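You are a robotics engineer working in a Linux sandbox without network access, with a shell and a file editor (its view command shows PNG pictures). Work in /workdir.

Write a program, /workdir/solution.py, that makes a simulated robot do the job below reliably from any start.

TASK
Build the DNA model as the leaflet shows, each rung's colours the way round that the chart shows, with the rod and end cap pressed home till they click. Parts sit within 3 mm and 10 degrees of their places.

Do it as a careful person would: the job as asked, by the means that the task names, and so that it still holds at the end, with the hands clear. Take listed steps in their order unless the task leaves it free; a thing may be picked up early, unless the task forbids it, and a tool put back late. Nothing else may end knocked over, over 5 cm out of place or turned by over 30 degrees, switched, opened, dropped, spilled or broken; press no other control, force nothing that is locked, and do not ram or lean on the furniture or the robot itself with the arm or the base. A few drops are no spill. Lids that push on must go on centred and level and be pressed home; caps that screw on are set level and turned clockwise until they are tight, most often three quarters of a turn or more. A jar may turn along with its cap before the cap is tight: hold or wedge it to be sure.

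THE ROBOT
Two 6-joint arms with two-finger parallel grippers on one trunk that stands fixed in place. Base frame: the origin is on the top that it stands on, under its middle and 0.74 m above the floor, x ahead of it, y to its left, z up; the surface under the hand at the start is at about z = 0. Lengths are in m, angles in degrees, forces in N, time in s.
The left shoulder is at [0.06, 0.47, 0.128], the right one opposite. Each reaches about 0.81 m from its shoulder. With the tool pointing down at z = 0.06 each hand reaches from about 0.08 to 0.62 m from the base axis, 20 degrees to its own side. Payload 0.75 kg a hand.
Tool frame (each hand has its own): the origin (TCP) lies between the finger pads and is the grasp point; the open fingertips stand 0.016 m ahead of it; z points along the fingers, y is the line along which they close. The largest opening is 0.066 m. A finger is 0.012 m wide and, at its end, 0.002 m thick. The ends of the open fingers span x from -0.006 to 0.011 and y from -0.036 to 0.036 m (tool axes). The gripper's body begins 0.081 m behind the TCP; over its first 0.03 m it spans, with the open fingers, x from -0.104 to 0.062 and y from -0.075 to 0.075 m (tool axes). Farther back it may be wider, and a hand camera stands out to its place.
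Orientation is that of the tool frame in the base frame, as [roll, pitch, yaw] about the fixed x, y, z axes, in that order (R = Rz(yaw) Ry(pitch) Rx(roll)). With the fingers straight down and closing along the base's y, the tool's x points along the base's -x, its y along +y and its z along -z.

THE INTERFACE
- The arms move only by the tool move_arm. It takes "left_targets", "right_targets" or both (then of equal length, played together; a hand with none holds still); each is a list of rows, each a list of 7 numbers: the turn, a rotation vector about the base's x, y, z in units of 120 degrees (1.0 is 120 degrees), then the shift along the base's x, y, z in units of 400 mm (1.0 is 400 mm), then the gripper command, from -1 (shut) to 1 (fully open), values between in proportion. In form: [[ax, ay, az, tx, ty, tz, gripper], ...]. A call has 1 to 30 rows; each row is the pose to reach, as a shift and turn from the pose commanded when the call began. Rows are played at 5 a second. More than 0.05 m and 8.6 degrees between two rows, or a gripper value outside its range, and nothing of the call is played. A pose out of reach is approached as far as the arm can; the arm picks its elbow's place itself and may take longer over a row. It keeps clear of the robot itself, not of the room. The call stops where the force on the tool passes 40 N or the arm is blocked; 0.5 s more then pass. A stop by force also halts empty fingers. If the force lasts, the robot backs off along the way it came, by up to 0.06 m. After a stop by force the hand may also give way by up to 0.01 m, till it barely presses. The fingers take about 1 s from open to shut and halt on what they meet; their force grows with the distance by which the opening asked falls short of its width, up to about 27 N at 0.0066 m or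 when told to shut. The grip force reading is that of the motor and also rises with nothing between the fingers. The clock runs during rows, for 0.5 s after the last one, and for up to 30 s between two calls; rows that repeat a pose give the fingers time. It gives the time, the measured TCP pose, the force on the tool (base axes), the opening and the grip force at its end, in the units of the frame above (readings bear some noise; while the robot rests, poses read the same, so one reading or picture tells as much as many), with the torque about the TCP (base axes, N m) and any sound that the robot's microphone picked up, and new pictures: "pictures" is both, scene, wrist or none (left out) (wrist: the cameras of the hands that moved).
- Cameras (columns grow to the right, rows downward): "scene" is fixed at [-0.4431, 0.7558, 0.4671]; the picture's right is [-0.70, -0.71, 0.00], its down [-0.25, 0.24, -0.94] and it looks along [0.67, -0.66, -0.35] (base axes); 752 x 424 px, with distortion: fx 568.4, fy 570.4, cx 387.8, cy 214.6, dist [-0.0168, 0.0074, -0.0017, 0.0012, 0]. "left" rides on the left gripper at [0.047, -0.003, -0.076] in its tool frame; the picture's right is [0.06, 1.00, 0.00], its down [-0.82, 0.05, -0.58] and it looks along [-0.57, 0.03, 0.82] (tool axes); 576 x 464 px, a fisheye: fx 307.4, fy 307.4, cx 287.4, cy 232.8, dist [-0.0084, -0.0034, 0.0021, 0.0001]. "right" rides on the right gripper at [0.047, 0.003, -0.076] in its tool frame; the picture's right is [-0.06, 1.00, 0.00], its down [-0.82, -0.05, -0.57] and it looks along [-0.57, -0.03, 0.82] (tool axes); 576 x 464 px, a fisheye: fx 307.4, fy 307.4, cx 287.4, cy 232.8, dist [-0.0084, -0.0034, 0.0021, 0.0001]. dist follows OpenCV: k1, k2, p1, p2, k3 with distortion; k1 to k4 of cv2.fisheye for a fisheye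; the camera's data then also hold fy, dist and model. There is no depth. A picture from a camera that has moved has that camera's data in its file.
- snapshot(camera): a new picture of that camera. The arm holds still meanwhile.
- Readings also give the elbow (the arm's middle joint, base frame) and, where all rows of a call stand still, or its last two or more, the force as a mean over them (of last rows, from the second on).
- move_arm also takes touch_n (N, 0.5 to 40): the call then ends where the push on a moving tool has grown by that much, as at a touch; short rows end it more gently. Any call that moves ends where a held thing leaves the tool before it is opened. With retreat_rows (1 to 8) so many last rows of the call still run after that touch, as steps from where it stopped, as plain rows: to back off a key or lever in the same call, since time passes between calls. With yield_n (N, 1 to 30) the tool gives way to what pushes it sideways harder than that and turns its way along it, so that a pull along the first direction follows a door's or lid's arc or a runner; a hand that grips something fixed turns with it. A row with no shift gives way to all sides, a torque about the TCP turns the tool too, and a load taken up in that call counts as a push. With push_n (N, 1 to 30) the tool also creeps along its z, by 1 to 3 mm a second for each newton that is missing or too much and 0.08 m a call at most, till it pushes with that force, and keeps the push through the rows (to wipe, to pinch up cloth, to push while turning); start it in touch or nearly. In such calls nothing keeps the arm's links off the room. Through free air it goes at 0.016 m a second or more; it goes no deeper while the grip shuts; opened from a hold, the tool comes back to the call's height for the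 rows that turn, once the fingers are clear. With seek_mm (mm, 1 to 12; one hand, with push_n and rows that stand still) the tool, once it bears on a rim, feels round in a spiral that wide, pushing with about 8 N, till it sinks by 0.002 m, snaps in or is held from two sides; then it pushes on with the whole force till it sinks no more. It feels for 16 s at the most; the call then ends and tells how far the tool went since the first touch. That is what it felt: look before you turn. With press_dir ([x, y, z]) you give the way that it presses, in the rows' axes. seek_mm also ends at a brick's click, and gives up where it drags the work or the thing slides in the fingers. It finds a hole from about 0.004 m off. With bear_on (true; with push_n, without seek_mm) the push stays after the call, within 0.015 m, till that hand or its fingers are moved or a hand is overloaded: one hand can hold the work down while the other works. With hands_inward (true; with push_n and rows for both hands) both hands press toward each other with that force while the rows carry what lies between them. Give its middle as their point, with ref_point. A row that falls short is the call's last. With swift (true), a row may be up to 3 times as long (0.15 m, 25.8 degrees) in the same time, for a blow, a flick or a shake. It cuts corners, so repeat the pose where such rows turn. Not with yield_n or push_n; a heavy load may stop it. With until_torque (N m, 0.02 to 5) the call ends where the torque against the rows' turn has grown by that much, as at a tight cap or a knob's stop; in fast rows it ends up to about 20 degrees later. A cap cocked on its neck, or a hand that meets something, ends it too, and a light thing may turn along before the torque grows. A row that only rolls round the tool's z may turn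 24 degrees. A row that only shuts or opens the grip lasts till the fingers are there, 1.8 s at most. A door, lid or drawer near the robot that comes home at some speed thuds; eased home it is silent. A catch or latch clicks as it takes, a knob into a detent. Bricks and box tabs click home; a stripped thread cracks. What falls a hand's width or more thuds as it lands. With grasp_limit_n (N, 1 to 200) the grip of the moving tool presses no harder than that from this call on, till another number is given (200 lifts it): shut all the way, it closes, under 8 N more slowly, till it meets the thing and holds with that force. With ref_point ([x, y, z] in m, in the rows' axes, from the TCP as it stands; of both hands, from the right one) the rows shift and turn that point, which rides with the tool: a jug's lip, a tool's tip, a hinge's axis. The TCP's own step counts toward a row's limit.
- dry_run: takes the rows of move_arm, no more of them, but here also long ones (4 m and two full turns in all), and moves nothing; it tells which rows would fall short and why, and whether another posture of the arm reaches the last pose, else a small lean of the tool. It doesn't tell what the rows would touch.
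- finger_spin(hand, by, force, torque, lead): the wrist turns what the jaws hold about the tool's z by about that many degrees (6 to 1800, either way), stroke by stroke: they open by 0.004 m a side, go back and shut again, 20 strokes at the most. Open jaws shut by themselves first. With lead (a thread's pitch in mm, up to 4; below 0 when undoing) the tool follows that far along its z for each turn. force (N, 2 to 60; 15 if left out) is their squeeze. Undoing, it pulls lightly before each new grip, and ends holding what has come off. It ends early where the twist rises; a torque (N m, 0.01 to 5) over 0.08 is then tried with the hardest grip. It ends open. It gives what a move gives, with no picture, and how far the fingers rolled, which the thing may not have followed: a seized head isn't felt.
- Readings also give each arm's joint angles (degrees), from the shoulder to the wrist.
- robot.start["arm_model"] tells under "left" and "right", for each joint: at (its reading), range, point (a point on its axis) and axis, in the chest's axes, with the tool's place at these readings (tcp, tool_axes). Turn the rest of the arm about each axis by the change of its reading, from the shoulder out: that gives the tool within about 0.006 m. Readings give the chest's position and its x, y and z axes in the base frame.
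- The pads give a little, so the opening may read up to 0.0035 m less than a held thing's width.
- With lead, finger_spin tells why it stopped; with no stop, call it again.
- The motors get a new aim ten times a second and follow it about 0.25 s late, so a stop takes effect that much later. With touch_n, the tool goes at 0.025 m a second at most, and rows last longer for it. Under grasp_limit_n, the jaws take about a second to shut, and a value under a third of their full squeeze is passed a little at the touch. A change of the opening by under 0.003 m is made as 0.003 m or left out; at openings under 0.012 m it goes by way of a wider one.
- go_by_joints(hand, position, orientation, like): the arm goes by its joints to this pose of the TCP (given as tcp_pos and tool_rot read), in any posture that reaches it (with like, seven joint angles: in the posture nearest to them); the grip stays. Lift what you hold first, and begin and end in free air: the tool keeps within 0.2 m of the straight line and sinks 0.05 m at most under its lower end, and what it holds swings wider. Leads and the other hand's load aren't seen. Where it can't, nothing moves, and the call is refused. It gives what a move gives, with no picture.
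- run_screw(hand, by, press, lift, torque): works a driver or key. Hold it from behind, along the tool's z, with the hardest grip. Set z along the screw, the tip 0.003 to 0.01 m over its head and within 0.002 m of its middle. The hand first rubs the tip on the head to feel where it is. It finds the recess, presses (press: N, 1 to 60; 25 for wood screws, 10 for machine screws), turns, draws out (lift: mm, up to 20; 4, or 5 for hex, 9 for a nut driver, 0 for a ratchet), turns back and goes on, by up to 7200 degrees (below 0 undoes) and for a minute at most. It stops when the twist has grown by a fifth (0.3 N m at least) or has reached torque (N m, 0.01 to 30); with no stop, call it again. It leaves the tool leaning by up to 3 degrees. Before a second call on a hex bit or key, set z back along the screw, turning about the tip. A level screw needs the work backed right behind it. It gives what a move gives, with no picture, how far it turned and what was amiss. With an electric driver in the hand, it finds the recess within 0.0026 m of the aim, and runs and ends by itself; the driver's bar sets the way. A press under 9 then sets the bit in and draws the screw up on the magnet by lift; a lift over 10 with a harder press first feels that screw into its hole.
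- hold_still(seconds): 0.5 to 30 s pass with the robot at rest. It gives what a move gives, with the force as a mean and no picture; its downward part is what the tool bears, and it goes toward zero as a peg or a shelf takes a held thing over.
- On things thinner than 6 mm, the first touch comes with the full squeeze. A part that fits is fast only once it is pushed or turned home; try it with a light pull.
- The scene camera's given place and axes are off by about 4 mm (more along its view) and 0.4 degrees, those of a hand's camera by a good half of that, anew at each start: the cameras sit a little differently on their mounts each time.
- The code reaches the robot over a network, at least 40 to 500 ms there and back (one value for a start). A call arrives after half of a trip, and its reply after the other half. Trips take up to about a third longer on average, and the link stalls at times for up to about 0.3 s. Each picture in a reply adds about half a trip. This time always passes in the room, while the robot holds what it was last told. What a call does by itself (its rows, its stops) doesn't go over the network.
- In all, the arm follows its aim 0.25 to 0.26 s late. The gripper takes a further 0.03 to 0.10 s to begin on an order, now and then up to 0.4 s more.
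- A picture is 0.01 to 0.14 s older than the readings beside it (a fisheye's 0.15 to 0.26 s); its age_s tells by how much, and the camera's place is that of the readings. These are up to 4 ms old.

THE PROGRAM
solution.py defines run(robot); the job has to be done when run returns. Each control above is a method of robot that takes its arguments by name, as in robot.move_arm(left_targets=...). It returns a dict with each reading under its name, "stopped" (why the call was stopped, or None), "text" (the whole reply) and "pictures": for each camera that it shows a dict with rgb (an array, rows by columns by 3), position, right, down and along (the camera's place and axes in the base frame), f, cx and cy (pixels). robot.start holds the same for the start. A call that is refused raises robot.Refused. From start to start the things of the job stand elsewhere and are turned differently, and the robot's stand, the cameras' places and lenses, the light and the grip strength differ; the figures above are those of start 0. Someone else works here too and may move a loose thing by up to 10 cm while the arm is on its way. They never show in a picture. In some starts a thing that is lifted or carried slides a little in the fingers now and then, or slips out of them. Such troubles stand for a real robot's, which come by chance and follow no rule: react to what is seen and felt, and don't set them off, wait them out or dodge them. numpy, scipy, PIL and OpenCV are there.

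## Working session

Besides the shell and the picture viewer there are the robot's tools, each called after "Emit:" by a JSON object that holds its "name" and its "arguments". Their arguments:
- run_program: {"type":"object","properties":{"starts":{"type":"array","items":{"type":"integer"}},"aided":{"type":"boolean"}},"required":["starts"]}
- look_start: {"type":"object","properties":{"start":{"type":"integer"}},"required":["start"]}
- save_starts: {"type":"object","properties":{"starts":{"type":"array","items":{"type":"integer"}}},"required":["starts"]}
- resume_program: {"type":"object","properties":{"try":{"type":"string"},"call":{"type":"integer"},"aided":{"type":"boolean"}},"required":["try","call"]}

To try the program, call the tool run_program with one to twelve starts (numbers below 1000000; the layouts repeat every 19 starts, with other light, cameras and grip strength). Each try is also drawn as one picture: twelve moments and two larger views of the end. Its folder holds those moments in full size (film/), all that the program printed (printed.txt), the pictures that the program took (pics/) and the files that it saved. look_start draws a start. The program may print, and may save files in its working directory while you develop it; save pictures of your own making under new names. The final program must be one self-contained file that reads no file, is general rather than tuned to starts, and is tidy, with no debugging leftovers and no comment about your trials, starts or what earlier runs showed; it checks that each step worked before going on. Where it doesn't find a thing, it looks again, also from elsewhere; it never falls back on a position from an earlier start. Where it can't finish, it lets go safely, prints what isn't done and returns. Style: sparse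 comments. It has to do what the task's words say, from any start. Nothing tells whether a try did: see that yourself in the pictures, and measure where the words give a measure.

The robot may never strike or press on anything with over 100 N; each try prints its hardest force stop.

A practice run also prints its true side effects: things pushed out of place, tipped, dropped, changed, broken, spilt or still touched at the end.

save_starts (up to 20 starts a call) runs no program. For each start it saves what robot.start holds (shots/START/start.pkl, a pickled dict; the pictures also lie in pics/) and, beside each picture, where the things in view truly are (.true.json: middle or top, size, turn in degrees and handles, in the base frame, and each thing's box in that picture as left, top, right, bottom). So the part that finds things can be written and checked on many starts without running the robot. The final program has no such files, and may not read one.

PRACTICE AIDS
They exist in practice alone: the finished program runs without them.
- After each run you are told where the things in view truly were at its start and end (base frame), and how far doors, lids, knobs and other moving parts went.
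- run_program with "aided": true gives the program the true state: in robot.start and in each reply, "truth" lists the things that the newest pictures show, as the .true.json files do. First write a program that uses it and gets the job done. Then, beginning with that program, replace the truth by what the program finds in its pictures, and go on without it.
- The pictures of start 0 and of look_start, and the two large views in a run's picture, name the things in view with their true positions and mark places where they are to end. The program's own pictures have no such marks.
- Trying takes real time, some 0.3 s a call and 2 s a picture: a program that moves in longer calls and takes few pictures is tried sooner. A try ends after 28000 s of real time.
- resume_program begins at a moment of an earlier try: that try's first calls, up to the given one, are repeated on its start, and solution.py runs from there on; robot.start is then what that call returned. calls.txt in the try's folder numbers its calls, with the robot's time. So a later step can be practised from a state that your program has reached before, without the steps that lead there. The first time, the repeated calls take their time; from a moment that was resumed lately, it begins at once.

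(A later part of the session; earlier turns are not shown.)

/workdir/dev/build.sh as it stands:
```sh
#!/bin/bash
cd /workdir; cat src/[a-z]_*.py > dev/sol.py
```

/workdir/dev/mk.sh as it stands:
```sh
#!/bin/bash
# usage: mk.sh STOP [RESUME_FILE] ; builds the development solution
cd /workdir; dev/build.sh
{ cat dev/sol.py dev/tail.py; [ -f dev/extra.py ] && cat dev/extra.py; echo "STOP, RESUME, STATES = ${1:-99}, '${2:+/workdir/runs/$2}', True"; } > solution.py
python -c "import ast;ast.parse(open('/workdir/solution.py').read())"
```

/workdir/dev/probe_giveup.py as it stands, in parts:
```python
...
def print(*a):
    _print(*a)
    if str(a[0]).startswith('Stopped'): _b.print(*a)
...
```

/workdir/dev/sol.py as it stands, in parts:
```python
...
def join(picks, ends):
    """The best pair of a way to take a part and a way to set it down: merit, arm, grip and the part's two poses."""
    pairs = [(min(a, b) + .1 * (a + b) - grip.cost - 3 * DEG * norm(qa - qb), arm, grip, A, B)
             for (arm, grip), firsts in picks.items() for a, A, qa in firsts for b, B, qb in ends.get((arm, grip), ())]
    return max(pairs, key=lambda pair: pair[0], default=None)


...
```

```bash
cd /workdir/dev; cat > endchk.py <<'EOF'
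import sys
CH=[('r',0),('r',216),('y',72),('y',288),('y',324),('r',180),('y',216),('r',72),('r',108),('y',144),('y',0),('r',36)]
import math
w=lambda a,p=360:(a+p/2)%p-p/2
for line in open(sys.argv[1]):
    if not line.strip(): continue
    n,foot,sp,rungs,plate=[s.strip() for s in line.split('|')]
    fx,fy,fa=map(float,foot.split())
    R=sorted((int(r[1:].split(':')[0]),r[0],float(r.split(':')[1])) for r in rungs.split())
    ok=len(R)==12 and all(z==57+16*k and c==CH[k][0] for k,(z,c,a) in enumerate(R))
    px,py,pa=map(float,plate.split()); c,s=math.cos(math.radians(fa)),math.sin(math.radians(fa))
    print(n,'order/heights ok' if ok else 'WRONG','worst rung turn',max(abs(w(a-fa-CH[k][1])) for k,(z,_,a) in enumerate(R)),'spacer',w(float(sp)-fa-144,180),
      'plate off mm',round(c*(px-fx)+s*(py-fy),1),round(-s*(px-fx)+c*(py-fy)+46.5,1),'turn',w(pa-fa,180))
EOF
cat > e058.txt <<'EOF'
300|173 15 -111|-147|r73:106 r57:-111 y105:177 y121:-147 y201:33 r185:-3 y217:-111 r169:-38 r137:69 y89:-39 y153:106 r233:-75|130 32 -111
301|195 36 -88|57|r233:-51 r169:-16 y89:-15 y121:-123 y201:57 r57:-87 y153:129 r185:21 r137:93 y105:-159 y217:-88 r73:128|148 33 -88
302|192 -39 72|-145|r73:-74 r57:71 y105:-4 y121:33 y217:72 r137:-110 y153:-72 r169:144 r185:-180 y201:-144 y89:141 r233:108|237 -53 72
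303|256 -23 107|-109|r169:178 r137:-73 y105:34 y121:71 y201:-110 r73:-38 y153:-37 r185:-146 r57:107 y89:178 y217:107 r233:143|300 -10 -73
304|131 -13 101|-115|r73:-45 r185:-151 y105:28 y201:-114 y217:101 r57:100 y121:65 r169:173 r137:-79 y89:171 y153:-42 r233:137|176 -4 -78
305|267 -2 -83|-119|r57:-82 r233:-47 y89:-12 y217:-83 y201:60 r137:98 y121:-119 r73:133 r169:-12 y105:-156 y153:133 r185:23|222 -8 97
306|239 -9 -96|48|r185:10 r233:-59 y121:-132 y105:-167 y201:47 r57:-95 y217:-96 r137:84 r169:-25 y89:-23 y153:120 r73:121|193 -4 85
307|234 -9 -19|125|r57:-19 r137:161 y105:-91 y201:124 y89:53 r169:53 y121:-55 r233:17 r185:89 y153:-162 y217:-20 r73:-163|218 -54 -19
308|421 37 -100|-136|r137:79 r233:-64 y201:44 y105:-173 y217:-100 r73:116 y121:-136 r57:-100 r169:-28 y89:-28 y153:115 r185:8|377 45 80
309|139 46 -90|-126|r73:126 r185:18 y105:-163 y153:125 y217:-89 r57:-90 y89:-18 r233:-51 r169:-18 y121:-128 y201:54 r137:87|93 47 -90
310|244 -25 -81|63|r185:29 r137:99 y217:-79 y121:-117 y89:-9 r73:135 y153:135 r169:-8 r57:-81 y105:-153 y201:65 r233:-44|199 -32 99
311|249 -59 -87|56|r233:-51 r169:-16 y89:-15 y217:-88 y105:-159 r185:21 y201:57 r73:129 r57:-87 y121:-123 y153:128 r137:93|203 -62 93
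EOF
python3 endchk.py e058.txt; cd ..; for s in 300 301 302 304 310; do echo $s; grep -B1 hold_still runs/058_start$s/calls.txt; done; ls runs/058_start300/film
```

```text
300 order/heights ok worst rung turn 1.0 spacer 0.0 plate off mm -0.5 0.3 turn 0.0
301 order/heights ok worst rung turn 1.0 spacer 1.0 plate off mm 1.4 -0.6 turn 0.0
302 order/heights ok worst rung turn 4.0 spacer -1.0 plate off mm 0.6 -0.6 turn 0.0
303 order/heights ok worst rung turn 1.0 spacer 0.0 plate off mm -0.4 0.6 turn 0.0
304 order/heights ok worst rung turn 2.0 spacer 0.0 plate off mm 0.2 0.6 turn 1.0
305 order/heights ok worst rung turn 2.0 spacer 0.0 plate off mm 0.5 1.1 turn 0.0
306 order/heights ok worst rung turn 2.0 spacer 0.0 plate off mm -0.2 0.2 turn 1.0
307 order/heights ok worst rung turn 1.0 spacer 0.0 plate off mm -0.5 -1.3 turn 0.0
308 order/heights ok worst rung turn 1.0 spacer 0.0 plate off mm -0.2 1.8 turn 0.0
309 order/heights ok worst rung turn 3.0 spacer 0.0 plate off mm -1.0 0.5 turn 0.0
310 order/heights ok worst rung turn 2.0 spacer 0.0 plate off mm -0.1 1.0 turn 0.0
311 order/heights ok worst rung turn 1.0 spacer -1.0 plate off mm 0.6 0.4 turn 0.0
300
432 790.4 s move_arm
433 792.1 s hold_still
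301
330 553.2 s snapshot
331 554.9 s hold_still
302
505 832.8 s move_arm
506 834.3 s hold_still
304
521 928.4 s move_arm
522 930.1 s hold_still
310
495 870.5 s move_arm
496 872.2 s hold_still
00_0s.png
01_37s.png
02_73s.png
03_130s.png
04_186s.png
05_259s.png
06_320s.png
07_446s.png
08_613s.png
09_757s.png
10_895s.png
11_1024s.png
```

View /workdir/runs/058_start303/film.png

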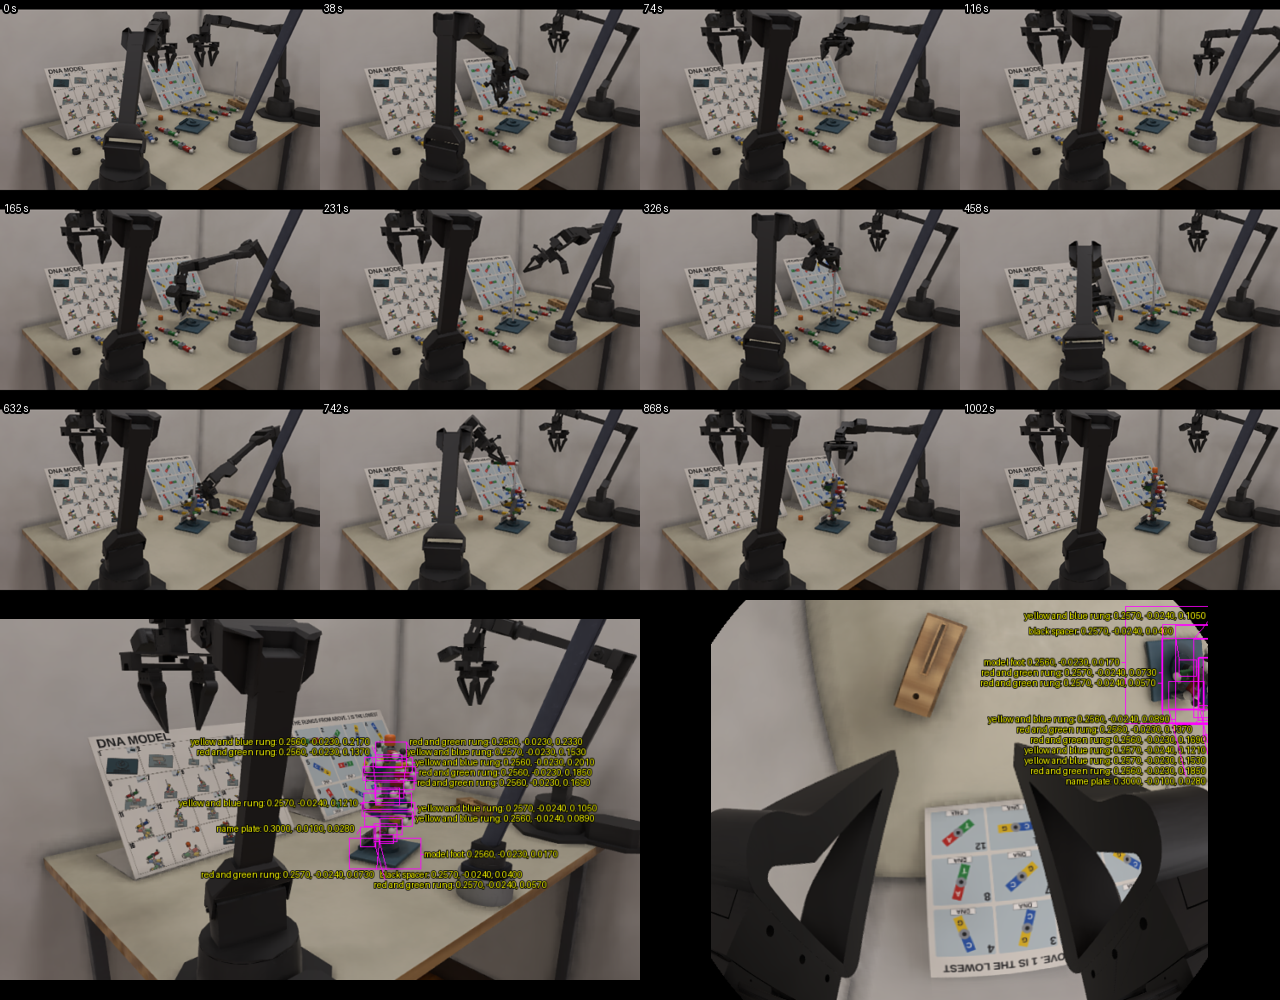

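```bash
cd /workdir; python3 - <<'EOF'
import cv2,glob,numpy as np
rows=[]
for s,n in ((300,433),(301,331),(302,506),(304,522),(310,496)):
    fs=sorted(f for f in glob.glob(f'runs/058_start{s}/pics/*.png') if 'scene' not in f)
    num=lambda f:int(f.split('/')[-1].split('_')[0])
    print(s,[f.split('/')[-1] for f in fs if abs(num(f)-n)<130][:60])
    print(len(fs), sum('snapshot' in l for l in open(f'runs/058_start{s}/calls.txt')))
    print(''.join(l.split()[0]+l.split()[3][0]+' ' for l in open(f'runs/058_start{s}/calls.txt') if -30<int(l.split()[0])-n<110))
EOF
```

```text
300 ['308_left.png', '322_left.png', '324_left.png', '334_left.png', '348_left.png', '351_right.png', '362_right.png', '375_right.png', '378_left.png', '389_left.png', '403_left.png', '407_left.png', '423_left.png', '432_left.png', '446_left.png', '450_right.png', '458_right.png', '471_right.png', '474_right.png', '487_left.png', '489_left.png', '491_left.png', '493_left.png', '495_left.png', '497_left.png', '500_right.png', '502_right.png', '504_right.png', '506_right.png', '508_right.png', '510_right.png', '513_right.png', '529_left.png', '538_left.png', '551_left.png', '554_right.png']
88 86
404m 405m 406m 407m 408m 409s 410m 411m 412m 413m 414m 415m 416m 417m 418m 419m 420m 421s 422m 423m 424s 425m 426m 427m 428m 429m 430m 431m 432m 433h 434m 435m 436s 437m 438s 439m 440s 441m 442s 443m 444s 445m 446s 447m 448m 449s 450m 451s 452m 453s 454m 455s 456m 457s 458m 459s 460m 461s 462m 463m 464m 465m 466m 467m 468m 469m 470m 471m 472m 473m 474m 475m 476m 477s 478m 479m 480m 481m 482m 483m 484m 485m 486s 487m 488m 489m 490m 491m 492m 493m 494m 495m 496m 497m 498s 499m 500m 501s 502m 503m 504m 505m 506m 507m 508m 509m 510m 511m 512m 513m 514m 515m 516m 517m 518s 519m 520m 521m 522m 523m 524m 525m 526m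 527s 528m 529m 530m 531m 532m 533m 534m 535m 536m 537m 538m 539s 540m 541m 542s 
301 ['206_right.png', '222_right.png', '225_left.png', '235_left.png', '250_left.png', '256_right.png', '264_right.png', '274_right.png', '283_right.png', '292_right.png', '307_right.png', '312_left.png', '328_left.png', '336_left.png', '350_left.png', '354_left.png', '371_left.png', '374_left.png', '376_left.png', '378_left.png', '380_left.png', '383_left.png', '385_left.png', '388_right.png', '390_right.png', '392_right.png', '394_right.png', '396_right.png', '399_left.png', '402_left.png', '404_left.png', '406_left.png', '409_left.png', '418_left.png', '432_left.png', '434_left.png', '451_left.png', '460_left.png']
97 95
302m 303m 304m 305m 306m 307m 308m 309m 310s 311m 312m 313m 314s 315m 316m 317m 318m 319m 320m 321m 322m 323m 324m 325m 326m 327m 328m 329m 330s 331h 332m 333s 334m 335s 336m 337s 338m 339s 340m 341s 342m 343s 344m 345m 346s 347m 348s 349m 350s 351m 352s 353m 354s 355m 356m 357s 358m 359s 360m 361s 362m 363s 364m 365m 366s 367m 368m 369m 370m 371m 372m 373m 374m 375s 376m 377m 378m 379m 380m 381m 382m 383m 384m 385m 386m 387m 388s 389m 390s 391m 392m 393m 394m 395m 396m 397m 398m 399m 400m 401m 402m 403m 404m 405m 406s 407m 408m 409m 410m 411m 412m 413m 414m 415s 416m 417m 418m 419m 420m 421m 422m 423m 424m 425m 426m 427m 428s 429m 430m 431s 432m 433m 434m 435m 436m 437m 438m 439m 440s 
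302 ['377_left.png', '381_right.png', '391_right.png', '405_right.png', '409_left.png', '417_left.png', '431_left.png', '435_left.png', '452_left.png', '460_left.png', '474_left.png', '479_left.png', '488_left.png', '501_left.png', '504_right.png', '520_right.png', '529_right.png', '541_right.png', '546_right.png', '558_left.png', '560_left.png', '562_left.png', '564_left.png', '566_left.png', '568_left.png', '571_right.png', '573_right.png', '575_right.png', '577_right.png', '579_right.png', '581_right.png', '584_right.png', '586_right.png', '588_right.png', '590_right.png', '593_right.png', '603_right.png', '616_right.png', '619_left.png', '627_left.png']
93 91
477m 478m 479m 480m 481s 482m 483m 484m 485m 486m 487m 488m 489m 490m 491m 492m 493s 494m 495m 496m 497m 498s 499m 500m 501m 502m 503m 504m 505m 506h 507m 508m 509s 510m 511s 512m 513s 514m 515s 516m 517s 518m 519s 520m 521m 522s 523m 524s 525m 526s 527m 528s 529m 530s 531m 532s 533m 534s 535m 536s 537m 538s 539m 540s 541m 542m 543s 544m 545m 546m 547m 548m 549m 550m 551m 552m 553s 554m 555m 556m 557m 558m 559m 560m 561m 562m 563m 564m 565s 566m 567m 568s 569m 570m 571m 572m 573m 574m 575m 576s 577m 578m 579m 580m 581m 582m 583m 584m 585m 586m 587m 588m 589m 590m 591s 592m 
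304 ['395_right.png', '408_right.png', '412_left.png', '428_right.png', '437_right.png', '450_right.png', '454_left.png', '462_left.png', '475_left.png', '478_left.png', '494_left.png', '503_left.png', '516_left.png', '519_right.png', '537_right.png', '547_right.png', '559_right.png', '564_right.png', '578_left.png', '580_left.png', '582_left.png', '584_left.png', '586_left.png', '588_left.png', '591_right.png', '593_right.png', '596_right.png', '598_right.png', '600_right.png', '602_right.png', '604_right.png', '606_right.png', '608_right.png', '610_right.png', '613_right.png', '624_right.png', '636_right.png', '639_left.png', '648_left.png']
94 92
493m 494m 495s 496m 497m 498m 499m 500m 501m 502m 503m 504m 505m 506m 507s 508m 509m 510m 511s 512m 513m 514m 515m 516m 517m 518m 519m 520m 521m 522h 523m 524m 525s 526m 527s 528m 529s 530m 531s 532m 533s 534m 535s 536m 537m 538s 539m 540s 541m 542s 543m 544s 545m 546s 547m 548s 549m 550s 551m 552s 553m 554s 555m 556s 557m 558m 559s 560m 561m 562m 563m 564m 565m 566m 567m 568m 569s 570m 571m 572m 573m 574m 575m 576m 577m 578m 579m 580m 581s 582m 583m 584s 585m 586m 587m 588m 589m 590m 591m 592s 593m 594m 595m 596m 597m 598m 599m 600m 601s 602m 603m 604m 605m 606m 607m 608m 609m 610m 611m 612m 613m 614m 615m 616s 617m 
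310 ['377_right.png', '381_left.png', '397_left.png', '405_left.png', '418_left.png', '423_right.png', '438_right.png', '447_right.png', '460_right.png', '465_right.png', '473_right.png', '485_right.png', '490_left.png', '505_left.png', '514_left.png', '524_left.png', '536_left.png', '540_right.png', '550_left.png', '552_left.png', '554_left.png', '556_left.png', '558_left.png', '560_left.png', '563_right.png', '565_right.png', '567_right.png', '569_right.png', '571_right.png', '574_right.png', '577_right.png', '579_right.png', '581_right.png', '583_right.png', '599_right.png', '601_right.png', '604_right.png', '607_right.png', '610_right.png', '619_right.png']
98 96
467m 468m 469m 470m 471m 472m 473m 474s 475m 476m 477m 478m 479m 480m 481m 482m 483m 484m 485m 486s 487m 488m 489s 490m 491m 492m 493m 494m 495m 496h 497m 498m 499s 500m 501s 502m 503s 504m 505s 506m 507s 508m 509s 510m 511m 512s 513m 514s 515m 516s 517m 518s 519m 520s 521m 522s 523m 524m 525s 526m 527s 528m 529s 530m 531s 532m 533m 534m 535m 536m 537m 538m 539m 540m 541m 542m 543m 544m 545m 546s 547m 548s 549m 550m 551s 552m 553m 554s 555m 556m 557s 558m 559m 560m 561m 562m 563m 564m 565m 566s 567m 568m 569m 570m 571m 572m 573m 574m 575m 576m 577m 578s 579m 580m 581s 582m 583m 584m 585m 586m 587m 588m 589s 590m 591m 592m 593m 594m 595m 596m 597m 598m 599m 600m 601m 602m 603s 604m 
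```

```bash
cd /workdir; cat > dev/around.py <<'EOF'
import cv2,glob,numpy as np,sys
rows=[]
for d in sorted(glob.glob(f'/workdir/runs/{sys.argv[1]}_start*')):
    fs=sorted((f for f in glob.glob(d+'/pics/*.png') if not f.split('/')[-1].startswith('000')),key=lambda f:int(f.split('/')[-1].split('_')[0]))
    k=0
    for l in open(d+'/calls.txt'):
        k+='snapshot' in l
        if 'hold_still' in l:
            ims=[]
            for j in [k-2,k-1]+[k+int(a) for a in sys.argv[2:]]:
                im=cv2.resize(cv2.imread(fs[min(j,len(fs)-1)]),(346,278),interpolation=cv2.INTER_AREA)
                cv2.putText(im,d[-3:]+' %+d'%(j-k+(j>=k))+' '+fs[min(j,len(fs)-1)].split('_')[-1][0],(4,270),0,.6,(0,255,255),2); ims.append(im)
            rows.append(np.hstack(ims))
cv2.imwrite('/workdir/pics/q1.png',np.vstack(rows))
EOF
python3 dev/around.py 058 2 8 12
```

```text
(no output)
```

View /workdir/pics/q1.png

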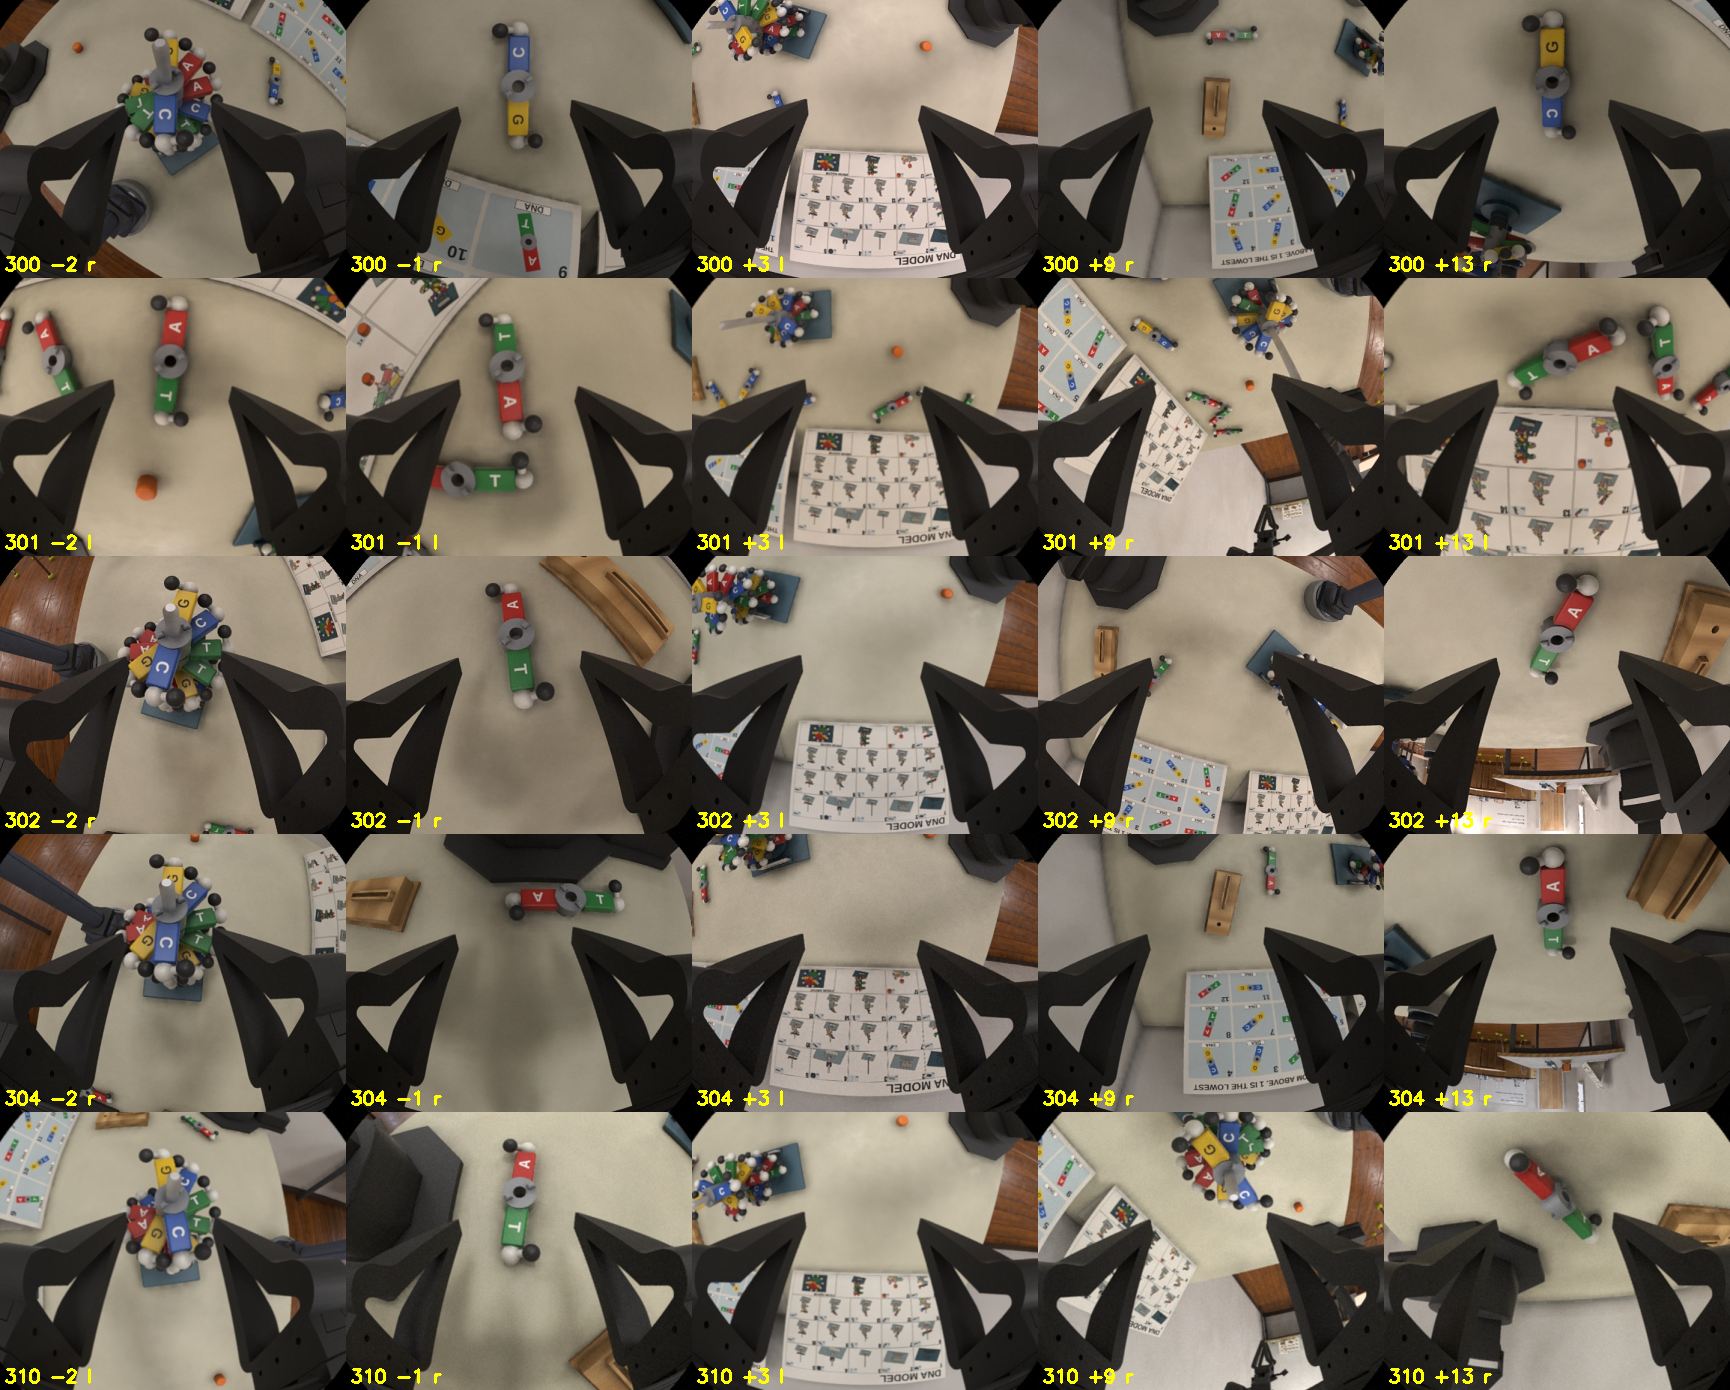

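```bash
cd /workdir; cp solution.py bak/final_058.py; cp -r src bak/src_058; ls dev/extra.py 2>&1; dev/mk.sh 99; tail -1 solution.py
```

```text
ls: cannot access 'dev/extra.py': No such file or directory
STOP, RESUME, STATES = 99, '', True
```

Emit:
{"name": "run_program", "arguments": {"starts": [300,301,302,304,310], "aided": true}}

```text
start 300: the program ran to its end; ended at 961 s after 532 calls; force stops 0; side effects: none; picture: runs/059_start300/film.png
truly, at the start (base frame, m): model foot middle [0.173, 0.015, 0.017], turned -111.0 degrees; black spacer middle [0.131, 0.354, 0.01], turned 152.0 degrees; red and green rung middle [0.04, -0.18, 0.012], turned 160.0 degrees; red and green rung middle [0.426, 0.403, 0.012], turned -74.0 degrees; yellow and blue rung middle [0.347, 0.019, 0.012], turned -162.0 degrees; yellow and blue rung middle [0.274, 0.198, 0.012], turned -67.0 degrees; yellow and blue rung middle [0.399, -0.293, 0.012], turned -7.0 degrees; red and green rung middle [0.394, 0.265, 0.012], turned 157.0 degrees; yellow and blue rung middle [0.382, -0.107, 0.012], turned 17.0 degrees; red and green rung middle [0.04, 0.234, 0.012], turned -142.0 degrees; red and green rung middle [0.251, 0.495, 0.012], turned 1.0 degrees; yellow and blue rung middle [0.242, -0.161, 0.012], turned -162.0 degrees; yellow and blue rung middle [0.392, -0.215, 0.012], turned -2.0 degrees; red and green rung middle [0.175, -0.344, 0.012], turned -92.0 degrees; name plate middle [0.322, -0.385, 0.043], turned -7.0 degrees; centre rod middle [0.394, -0.394, 0.13], turned -97.0 degrees
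truly, at the end (base frame, m): model foot middle [0.173, 0.015, 0.017], turned -111.0 degrees; black spacer middle [0.173, 0.014, 0.04], turned -147.0 degrees; red and green rung middle [0.173, 0.014, 0.073], turned 105.0 degrees; red and green rung middle [0.173, 0.014, 0.057], turned -111.0 degrees; yellow and blue rung middle [0.172, 0.014, 0.105], turned 177.0 degrees; yellow and blue rung middle [0.173, 0.014, 0.121], turned -147.0 degrees; yellow and blue rung middle [0.172, 0.014, 0.201], turned 34.0 degrees; red and green rung middle [0.173, 0.014, 0.185], turned -3.0 degrees; yellow and blue rung middle [0.173, 0.014, 0.217], turned -111.0 degrees; red and green rung middle [0.173, 0.014, 0.169], turned -39.0 degrees; red and green rung middle [0.173, 0.014, 0.137], turned 69.0 degrees; yellow and blue rung middle [0.172, 0.014, 0.089], turned -39.0 degrees; yellow and blue rung middle [0.173, 0.014, 0.153], turned 105.0 degrees; red and green rung middle [0.173, 0.014, 0.233], turned -75.0 degrees; name plate middle [0.129, 0.032, 0.028], turned -111.0 degrees; end cap middle [0.173, 0.015, 0.254], turned -11.0 degrees
16 steps;

start 301: the program ran to its end; ended at 908 s after 546 calls; force stops 0; side effects: none; picture: runs/059_start301/film.png
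truly, at the start (base frame, m): model foot middle [0.195, 0.036, 0.017], turned -88.0 degrees; black spacer middle [0.167, 0.207, 0.01], turned -168.0 degrees; red and green rung middle [0.257, -0.496, 0.012], turned 149.0 degrees; red and green rung middle [0.398, 0.356, 0.012], turned 29.0 degrees; yellow and blue rung middle [0.265, 0.494, 0.012], turned -180.0 degrees; yellow and blue rung middle [0.374, 0.154, 0.012], turned 152.0 degrees; yellow and blue rung middle [0.392, -0.253, 0.012], turned 26.0 degrees; red and green rung middle [0.045, 0.262, 0.012], turned 0.0 degrees; yellow and blue rung middle [0.41, 0.016, 0.012], turned -73.0 degrees; red and green rung middle [0.407, 0.461, 0.012], turned -20.0 degrees; red and green rung middle [0.404, 0.248, 0.012], turned 0.0 degrees; yellow and blue rung middle [0.221, -0.114, 0.012], turned -158.0 degrees; yellow and blue rung middle [0.359, -0.121, 0.012], turned -46.0 degrees; red and green rung middle [0.245, -0.258, 0.012], turned -145.0 degrees; name plate middle [0.301, -0.358, 0.043], turned 0.0 degrees; centre rod middle [0.374, -0.358, 0.13], turned -90.0 degrees
truly, at the end (base frame, m): model foot middle [0.195, 0.036, 0.017], turned -88.0 degrees; black spacer middle [0.195, 0.035, 0.04], turned -123.0 degrees; red and green rung middle [0.194, 0.035, 0.233], turned -52.0 degrees; red and green rung middle [0.195, 0.036, 0.169], turned -16.0 degrees; yellow and blue rung middle [0.195, 0.036, 0.089], turned -15.0 degrees; yellow and blue rung middle [0.194, 0.035, 0.121], turned -123.0 degrees; yellow and blue rung middle [0.195, 0.035, 0.201], turned 57.0 degrees; red and green rung middle [0.195, 0.035, 0.057], turned -88.0 degrees; yellow and blue rung middle [0.195, 0.035, 0.153], turned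 128.0 degrees; red and green rung middle [0.195, 0.035, 0.185], turned 20.0 degrees; red and green rung middle [0.195, 0.035, 0.137], turned 93.0 degrees; yellow and blue rung middle [0.194, 0.035, 0.105], turned -159.0 degrees; yellow and blue rung middle [0.195, 0.036, 0.217], turned -88.0 degrees; red and green rung middle [0.195, 0.035, 0.073], turned 128.0 degrees; name plate middle [0.148, 0.033, 0.028], turned -88.0 degrees; end cap middle [0.195, 0.036, 0.254], turned -5.0 degrees
16 steps;

start 302: the program ran to its end; ended at 922 s after 566 calls; force stops 0; side effects: none; picture: runs/059_start302/film.png
truly, at the start (base frame, m): model foot middle [0.192, -0.039, 0.017], turned 72.0 degrees; black spacer middle [0.242, 0.221, 0.01], turned -119.0 degrees; red and green rung middle [0.277, -0.244, 0.012], turned 167.0 degrees; red and green rung middle [0.419, 0.299, 0.012], turned 67.0 degrees; yellow and blue rung middle [0.325, -0.017, 0.012], turned -85.0 degrees; yellow and blue rung middle [0.371, 0.433, 0.012], turned 147.0 degrees; yellow and blue rung middle [0.426, -0.376, 0.012], turned -5.0 degrees; red and green rung middle [0.294, 0.109, 0.012], turned 172.0 degrees; yellow and blue rung middle [0.421, -0.139, 0.012], turned -180.0 degrees; red and green rung middle [0.153, 0.127, 0.012], turned 144.0 degrees; red and green rung middle [0.438, 0.17, 0.012], turned 24.0 degrees; yellow and blue rung middle [0.441, -0.026, 0.012], turned -112.0 degrees; yellow and blue rung middle [0.428, -0.28, 0.012], turned -2.0 degrees; red and green rung middle [0.287, -0.357, 0.012], turned -26.0 degrees; name plate middle [0.258, -0.467, 0.043], turned 5.0 degrees; centre rod middle [0.33, -0.461, 0.13], turned -85.0 degrees
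truly, at the end (base frame, m): model foot middle [0.192, -0.039, 0.017], turned 72.0 degrees; black spacer middle [0.192, -0.039, 0.04], turned -144.0 degrees; red and green rung middle [0.192, -0.039, 0.073], turned -72.0 degrees; red and green rung middle [0.192, -0.039, 0.057], turned 72.0 degrees; yellow and blue rung middle [0.192, -0.039, 0.105], turned 0.0 degrees; yellow and blue rung middle [0.192, -0.039, 0.121], turned 36.0 degrees; yellow and blue rung middle [0.192, -0.039, 0.217], turned 72.0 degrees; red and green rung middle [0.193, -0.039, 0.137], turned -108.0 degrees; yellow and blue rung middle [0.193, -0.039, 0.153], turned -72.0 degrees; red and green rung middle [0.193, -0.039, 0.169], turned 144.0 degrees; red and green rung middle [0.192, -0.039, 0.185], turned 180.0 degrees; yellow and blue rung middle [0.192, -0.039, 0.201], turned -144.0 degrees; yellow and blue rung middle [0.192, -0.039, 0.089], turned 144.0 degrees; red and green rung middle [0.192, -0.039, 0.233], turned 108.0 degrees; name plate middle [0.236, -0.053, 0.028], turned 72.0 degrees; end cap middle [0.192, -0.039, 0.254], turned 34.0 degrees
16 steps;

start 304: the program ran to its end; ended at 1154 s after 642 calls; force stops 0; side effects: none; picture: runs/059_start304/film.png
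truly, at the start (base frame, m): model foot middle [0.131, -0.013, 0.017], turned 101.0 degrees; black spacer middle [0.362, 0.131, 0.01], turned -149.0 degrees; red and green rung middle [0.141, -0.232, 0.012], turned -167.0 degrees; red and green rung middle [0.349, 0.361, 0.012], turned -85.0 degrees; yellow and blue rung middle [0.152, 0.183, 0.012], turned 5.0 degrees; yellow and blue rung middle [0.317, 0.044, 0.012], turned -9.0 degrees; yellow and blue rung middle [0.34, -0.511, 0.012], turned -34.0 degrees; red and green rung middle [0.179, 0.115, 0.012], turned 3.0 degrees; yellow and blue rung middle [0.303, -0.082, 0.012], turned -58.0 degrees; red and green rung middle [0.202, 0.267, 0.012], turned -1.0 degrees; red and green rung middle [0.324, 0.19, 0.012], turned 0.0 degrees; yellow and blue rung middle [0.116, -0.151, 0.012], turned -2.0 degrees; yellow and blue rung middle [0.314, -0.206, 0.012], turned 166.0 degrees; red and green rung middle [0.029, -0.345, 0.012], turned 2.0 degrees; name plate middle [0.238, -0.363, 0.043], turned -13.0 degrees; centre rod middle [0.309, -0.38, 0.13], turned -103.0 degrees
truly, at the end (base frame, m): model foot middle [0.131, -0.013, 0.017], turned 101.0 degrees; black spacer middle [0.131, -0.013, 0.04], turned -115.0 degrees; red and green rung middle [0.131, -0.013, 0.073], turned -43.0 degrees; red and green rung middle [0.131, -0.013, 0.185], turned -151.0 degrees; yellow and blue rung middle [0.131, -0.013, 0.105], turned 29.0 degrees; yellow and blue rung middle [0.131, -0.013, 0.201], turned -115.0 degrees; yellow and blue rung middle [0.131, -0.013, 0.217], turned 101.0 degrees; red and green rung middle [0.131, -0.013, 0.057], turned 101.0 degrees; yellow and blue rung middle [0.131, -0.013, 0.121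], turned 66.0 degrees; red and green rung middle [0.131, -0.013, 0.169], turned 173.0 degrees; red and green rung middle [0.131, -0.013, 0.137], turned -79.0 degrees; yellow and blue rung middle [0.131, -0.013, 0.089], turned 174.0 degrees; yellow and blue rung middle [0.13, -0.013, 0.153], turned -43.0 degrees; red and green rung middle [0.131, -0.013, 0.233], turned 138.0 degrees; name plate middle [0.176, -0.004, 0.028], turned -79.0 degrees; end cap middle [0.131, -0.013, 0.254], turned 178.0 degrees
16 steps; ['543:red:stopped in row 6 (right hand): the held thing left the tool; the comma']

start 310: the program ran to its end; ended at 1328 s after 730 calls; force stops 0; side effects: none; picture: runs/059_start310/film.png
truly, at the start (base frame, m): model foot middle [0.244, -0.025, 0.017], turned -81.0 degrees; black spacer middle [0.406, 0.411, 0.01], turned -71.0 degrees; red and green rung middle [0.269, -0.253, 0.012], turned -178.0 degrees; red and green rung middle [0.222, 0.24, 0.012], turned 30.0 degrees; yellow and blue rung middle [0.138, 0.347, 0.012], turned 170.0 degrees; yellow and blue rung middle [0.42, -0.033, 0.012], turned -144.0 degrees; yellow and blue rung middle [0.265, -0.546, 0.012], turned 178.0 degrees; red and green rung middle [0.219, 0.138, 0.012], turned 7.0 degrees; yellow and blue rung middle [0.402, -0.146, 0.012], turned 158.0 degrees; red and green rung middle [0.422, 0.091, 0.012], turned 169.0 degrees; red and green rung middle [0.381, 0.255, 0.012], turned -114.0 degrees; yellow and blue rung middle [0.237, -0.163, 0.012], turned 167.0 degrees; yellow and blue rung middle [0.435, -0.276, 0.012], turned -32.0 degrees; red and green rung middle [0.171, -0.352, 0.012], turned 132.0 degrees; name plate middle [0.355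, -0.381, 0.043], turned 1.0 degrees; centre rod middle [0.428, -0.38, 0.13], turned -89.0 degrees
truly, at the end (base frame, m): model foot middle [0.244, -0.025, 0.017], turned -81.0 degrees; black spacer middle [0.244, -0.025, 0.04], turned 64.0 degrees; red and green rung middle [0.244, -0.025, 0.185], turned 27.0 degrees; red and green rung middle [0.243, -0.025, 0.137], turned 100.0 degrees; yellow and blue rung middle [0.244, -0.025, 0.217], turned -80.0 degrees; yellow and blue rung middle [0.244, -0.025, 0.121], turned -115.0 degrees; yellow and blue rung middle [0.244, -0.025, 0.089], turned -7.0 degrees; red and green rung middle [0.244, -0.025, 0.073], turned 136.0 degrees; yellow and blue rung middle [0.244, -0.025, 0.153], turned 135.0 degrees; red and green rung middle [0.244, -0.025, 0.169], turned -9.0 degrees; red and green rung middle [0.244, -0.025, 0.057], turned -80.0 degrees; yellow and blue rung middle [0.244, -0.025, 0.105], turned -151.0 degrees; yellow and blue rung middle [0.244, -0.025, 0.201], turned 63.0 degrees; red and green rung middle [0.244, -0.025, 0.233], turned -45.0 degrees; name plate middle [0.199, -0.032, 0.028], turned 99.0 degrees; end cap middle [0.244, -0.025, 0.254], turned -43.0 degrees
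16 steps; ['254:yellow:it is not where it was', '533:red:stopped in row 5 (right hand): the held thing left the tool; the comma', '590:red:it is not in sight']
```

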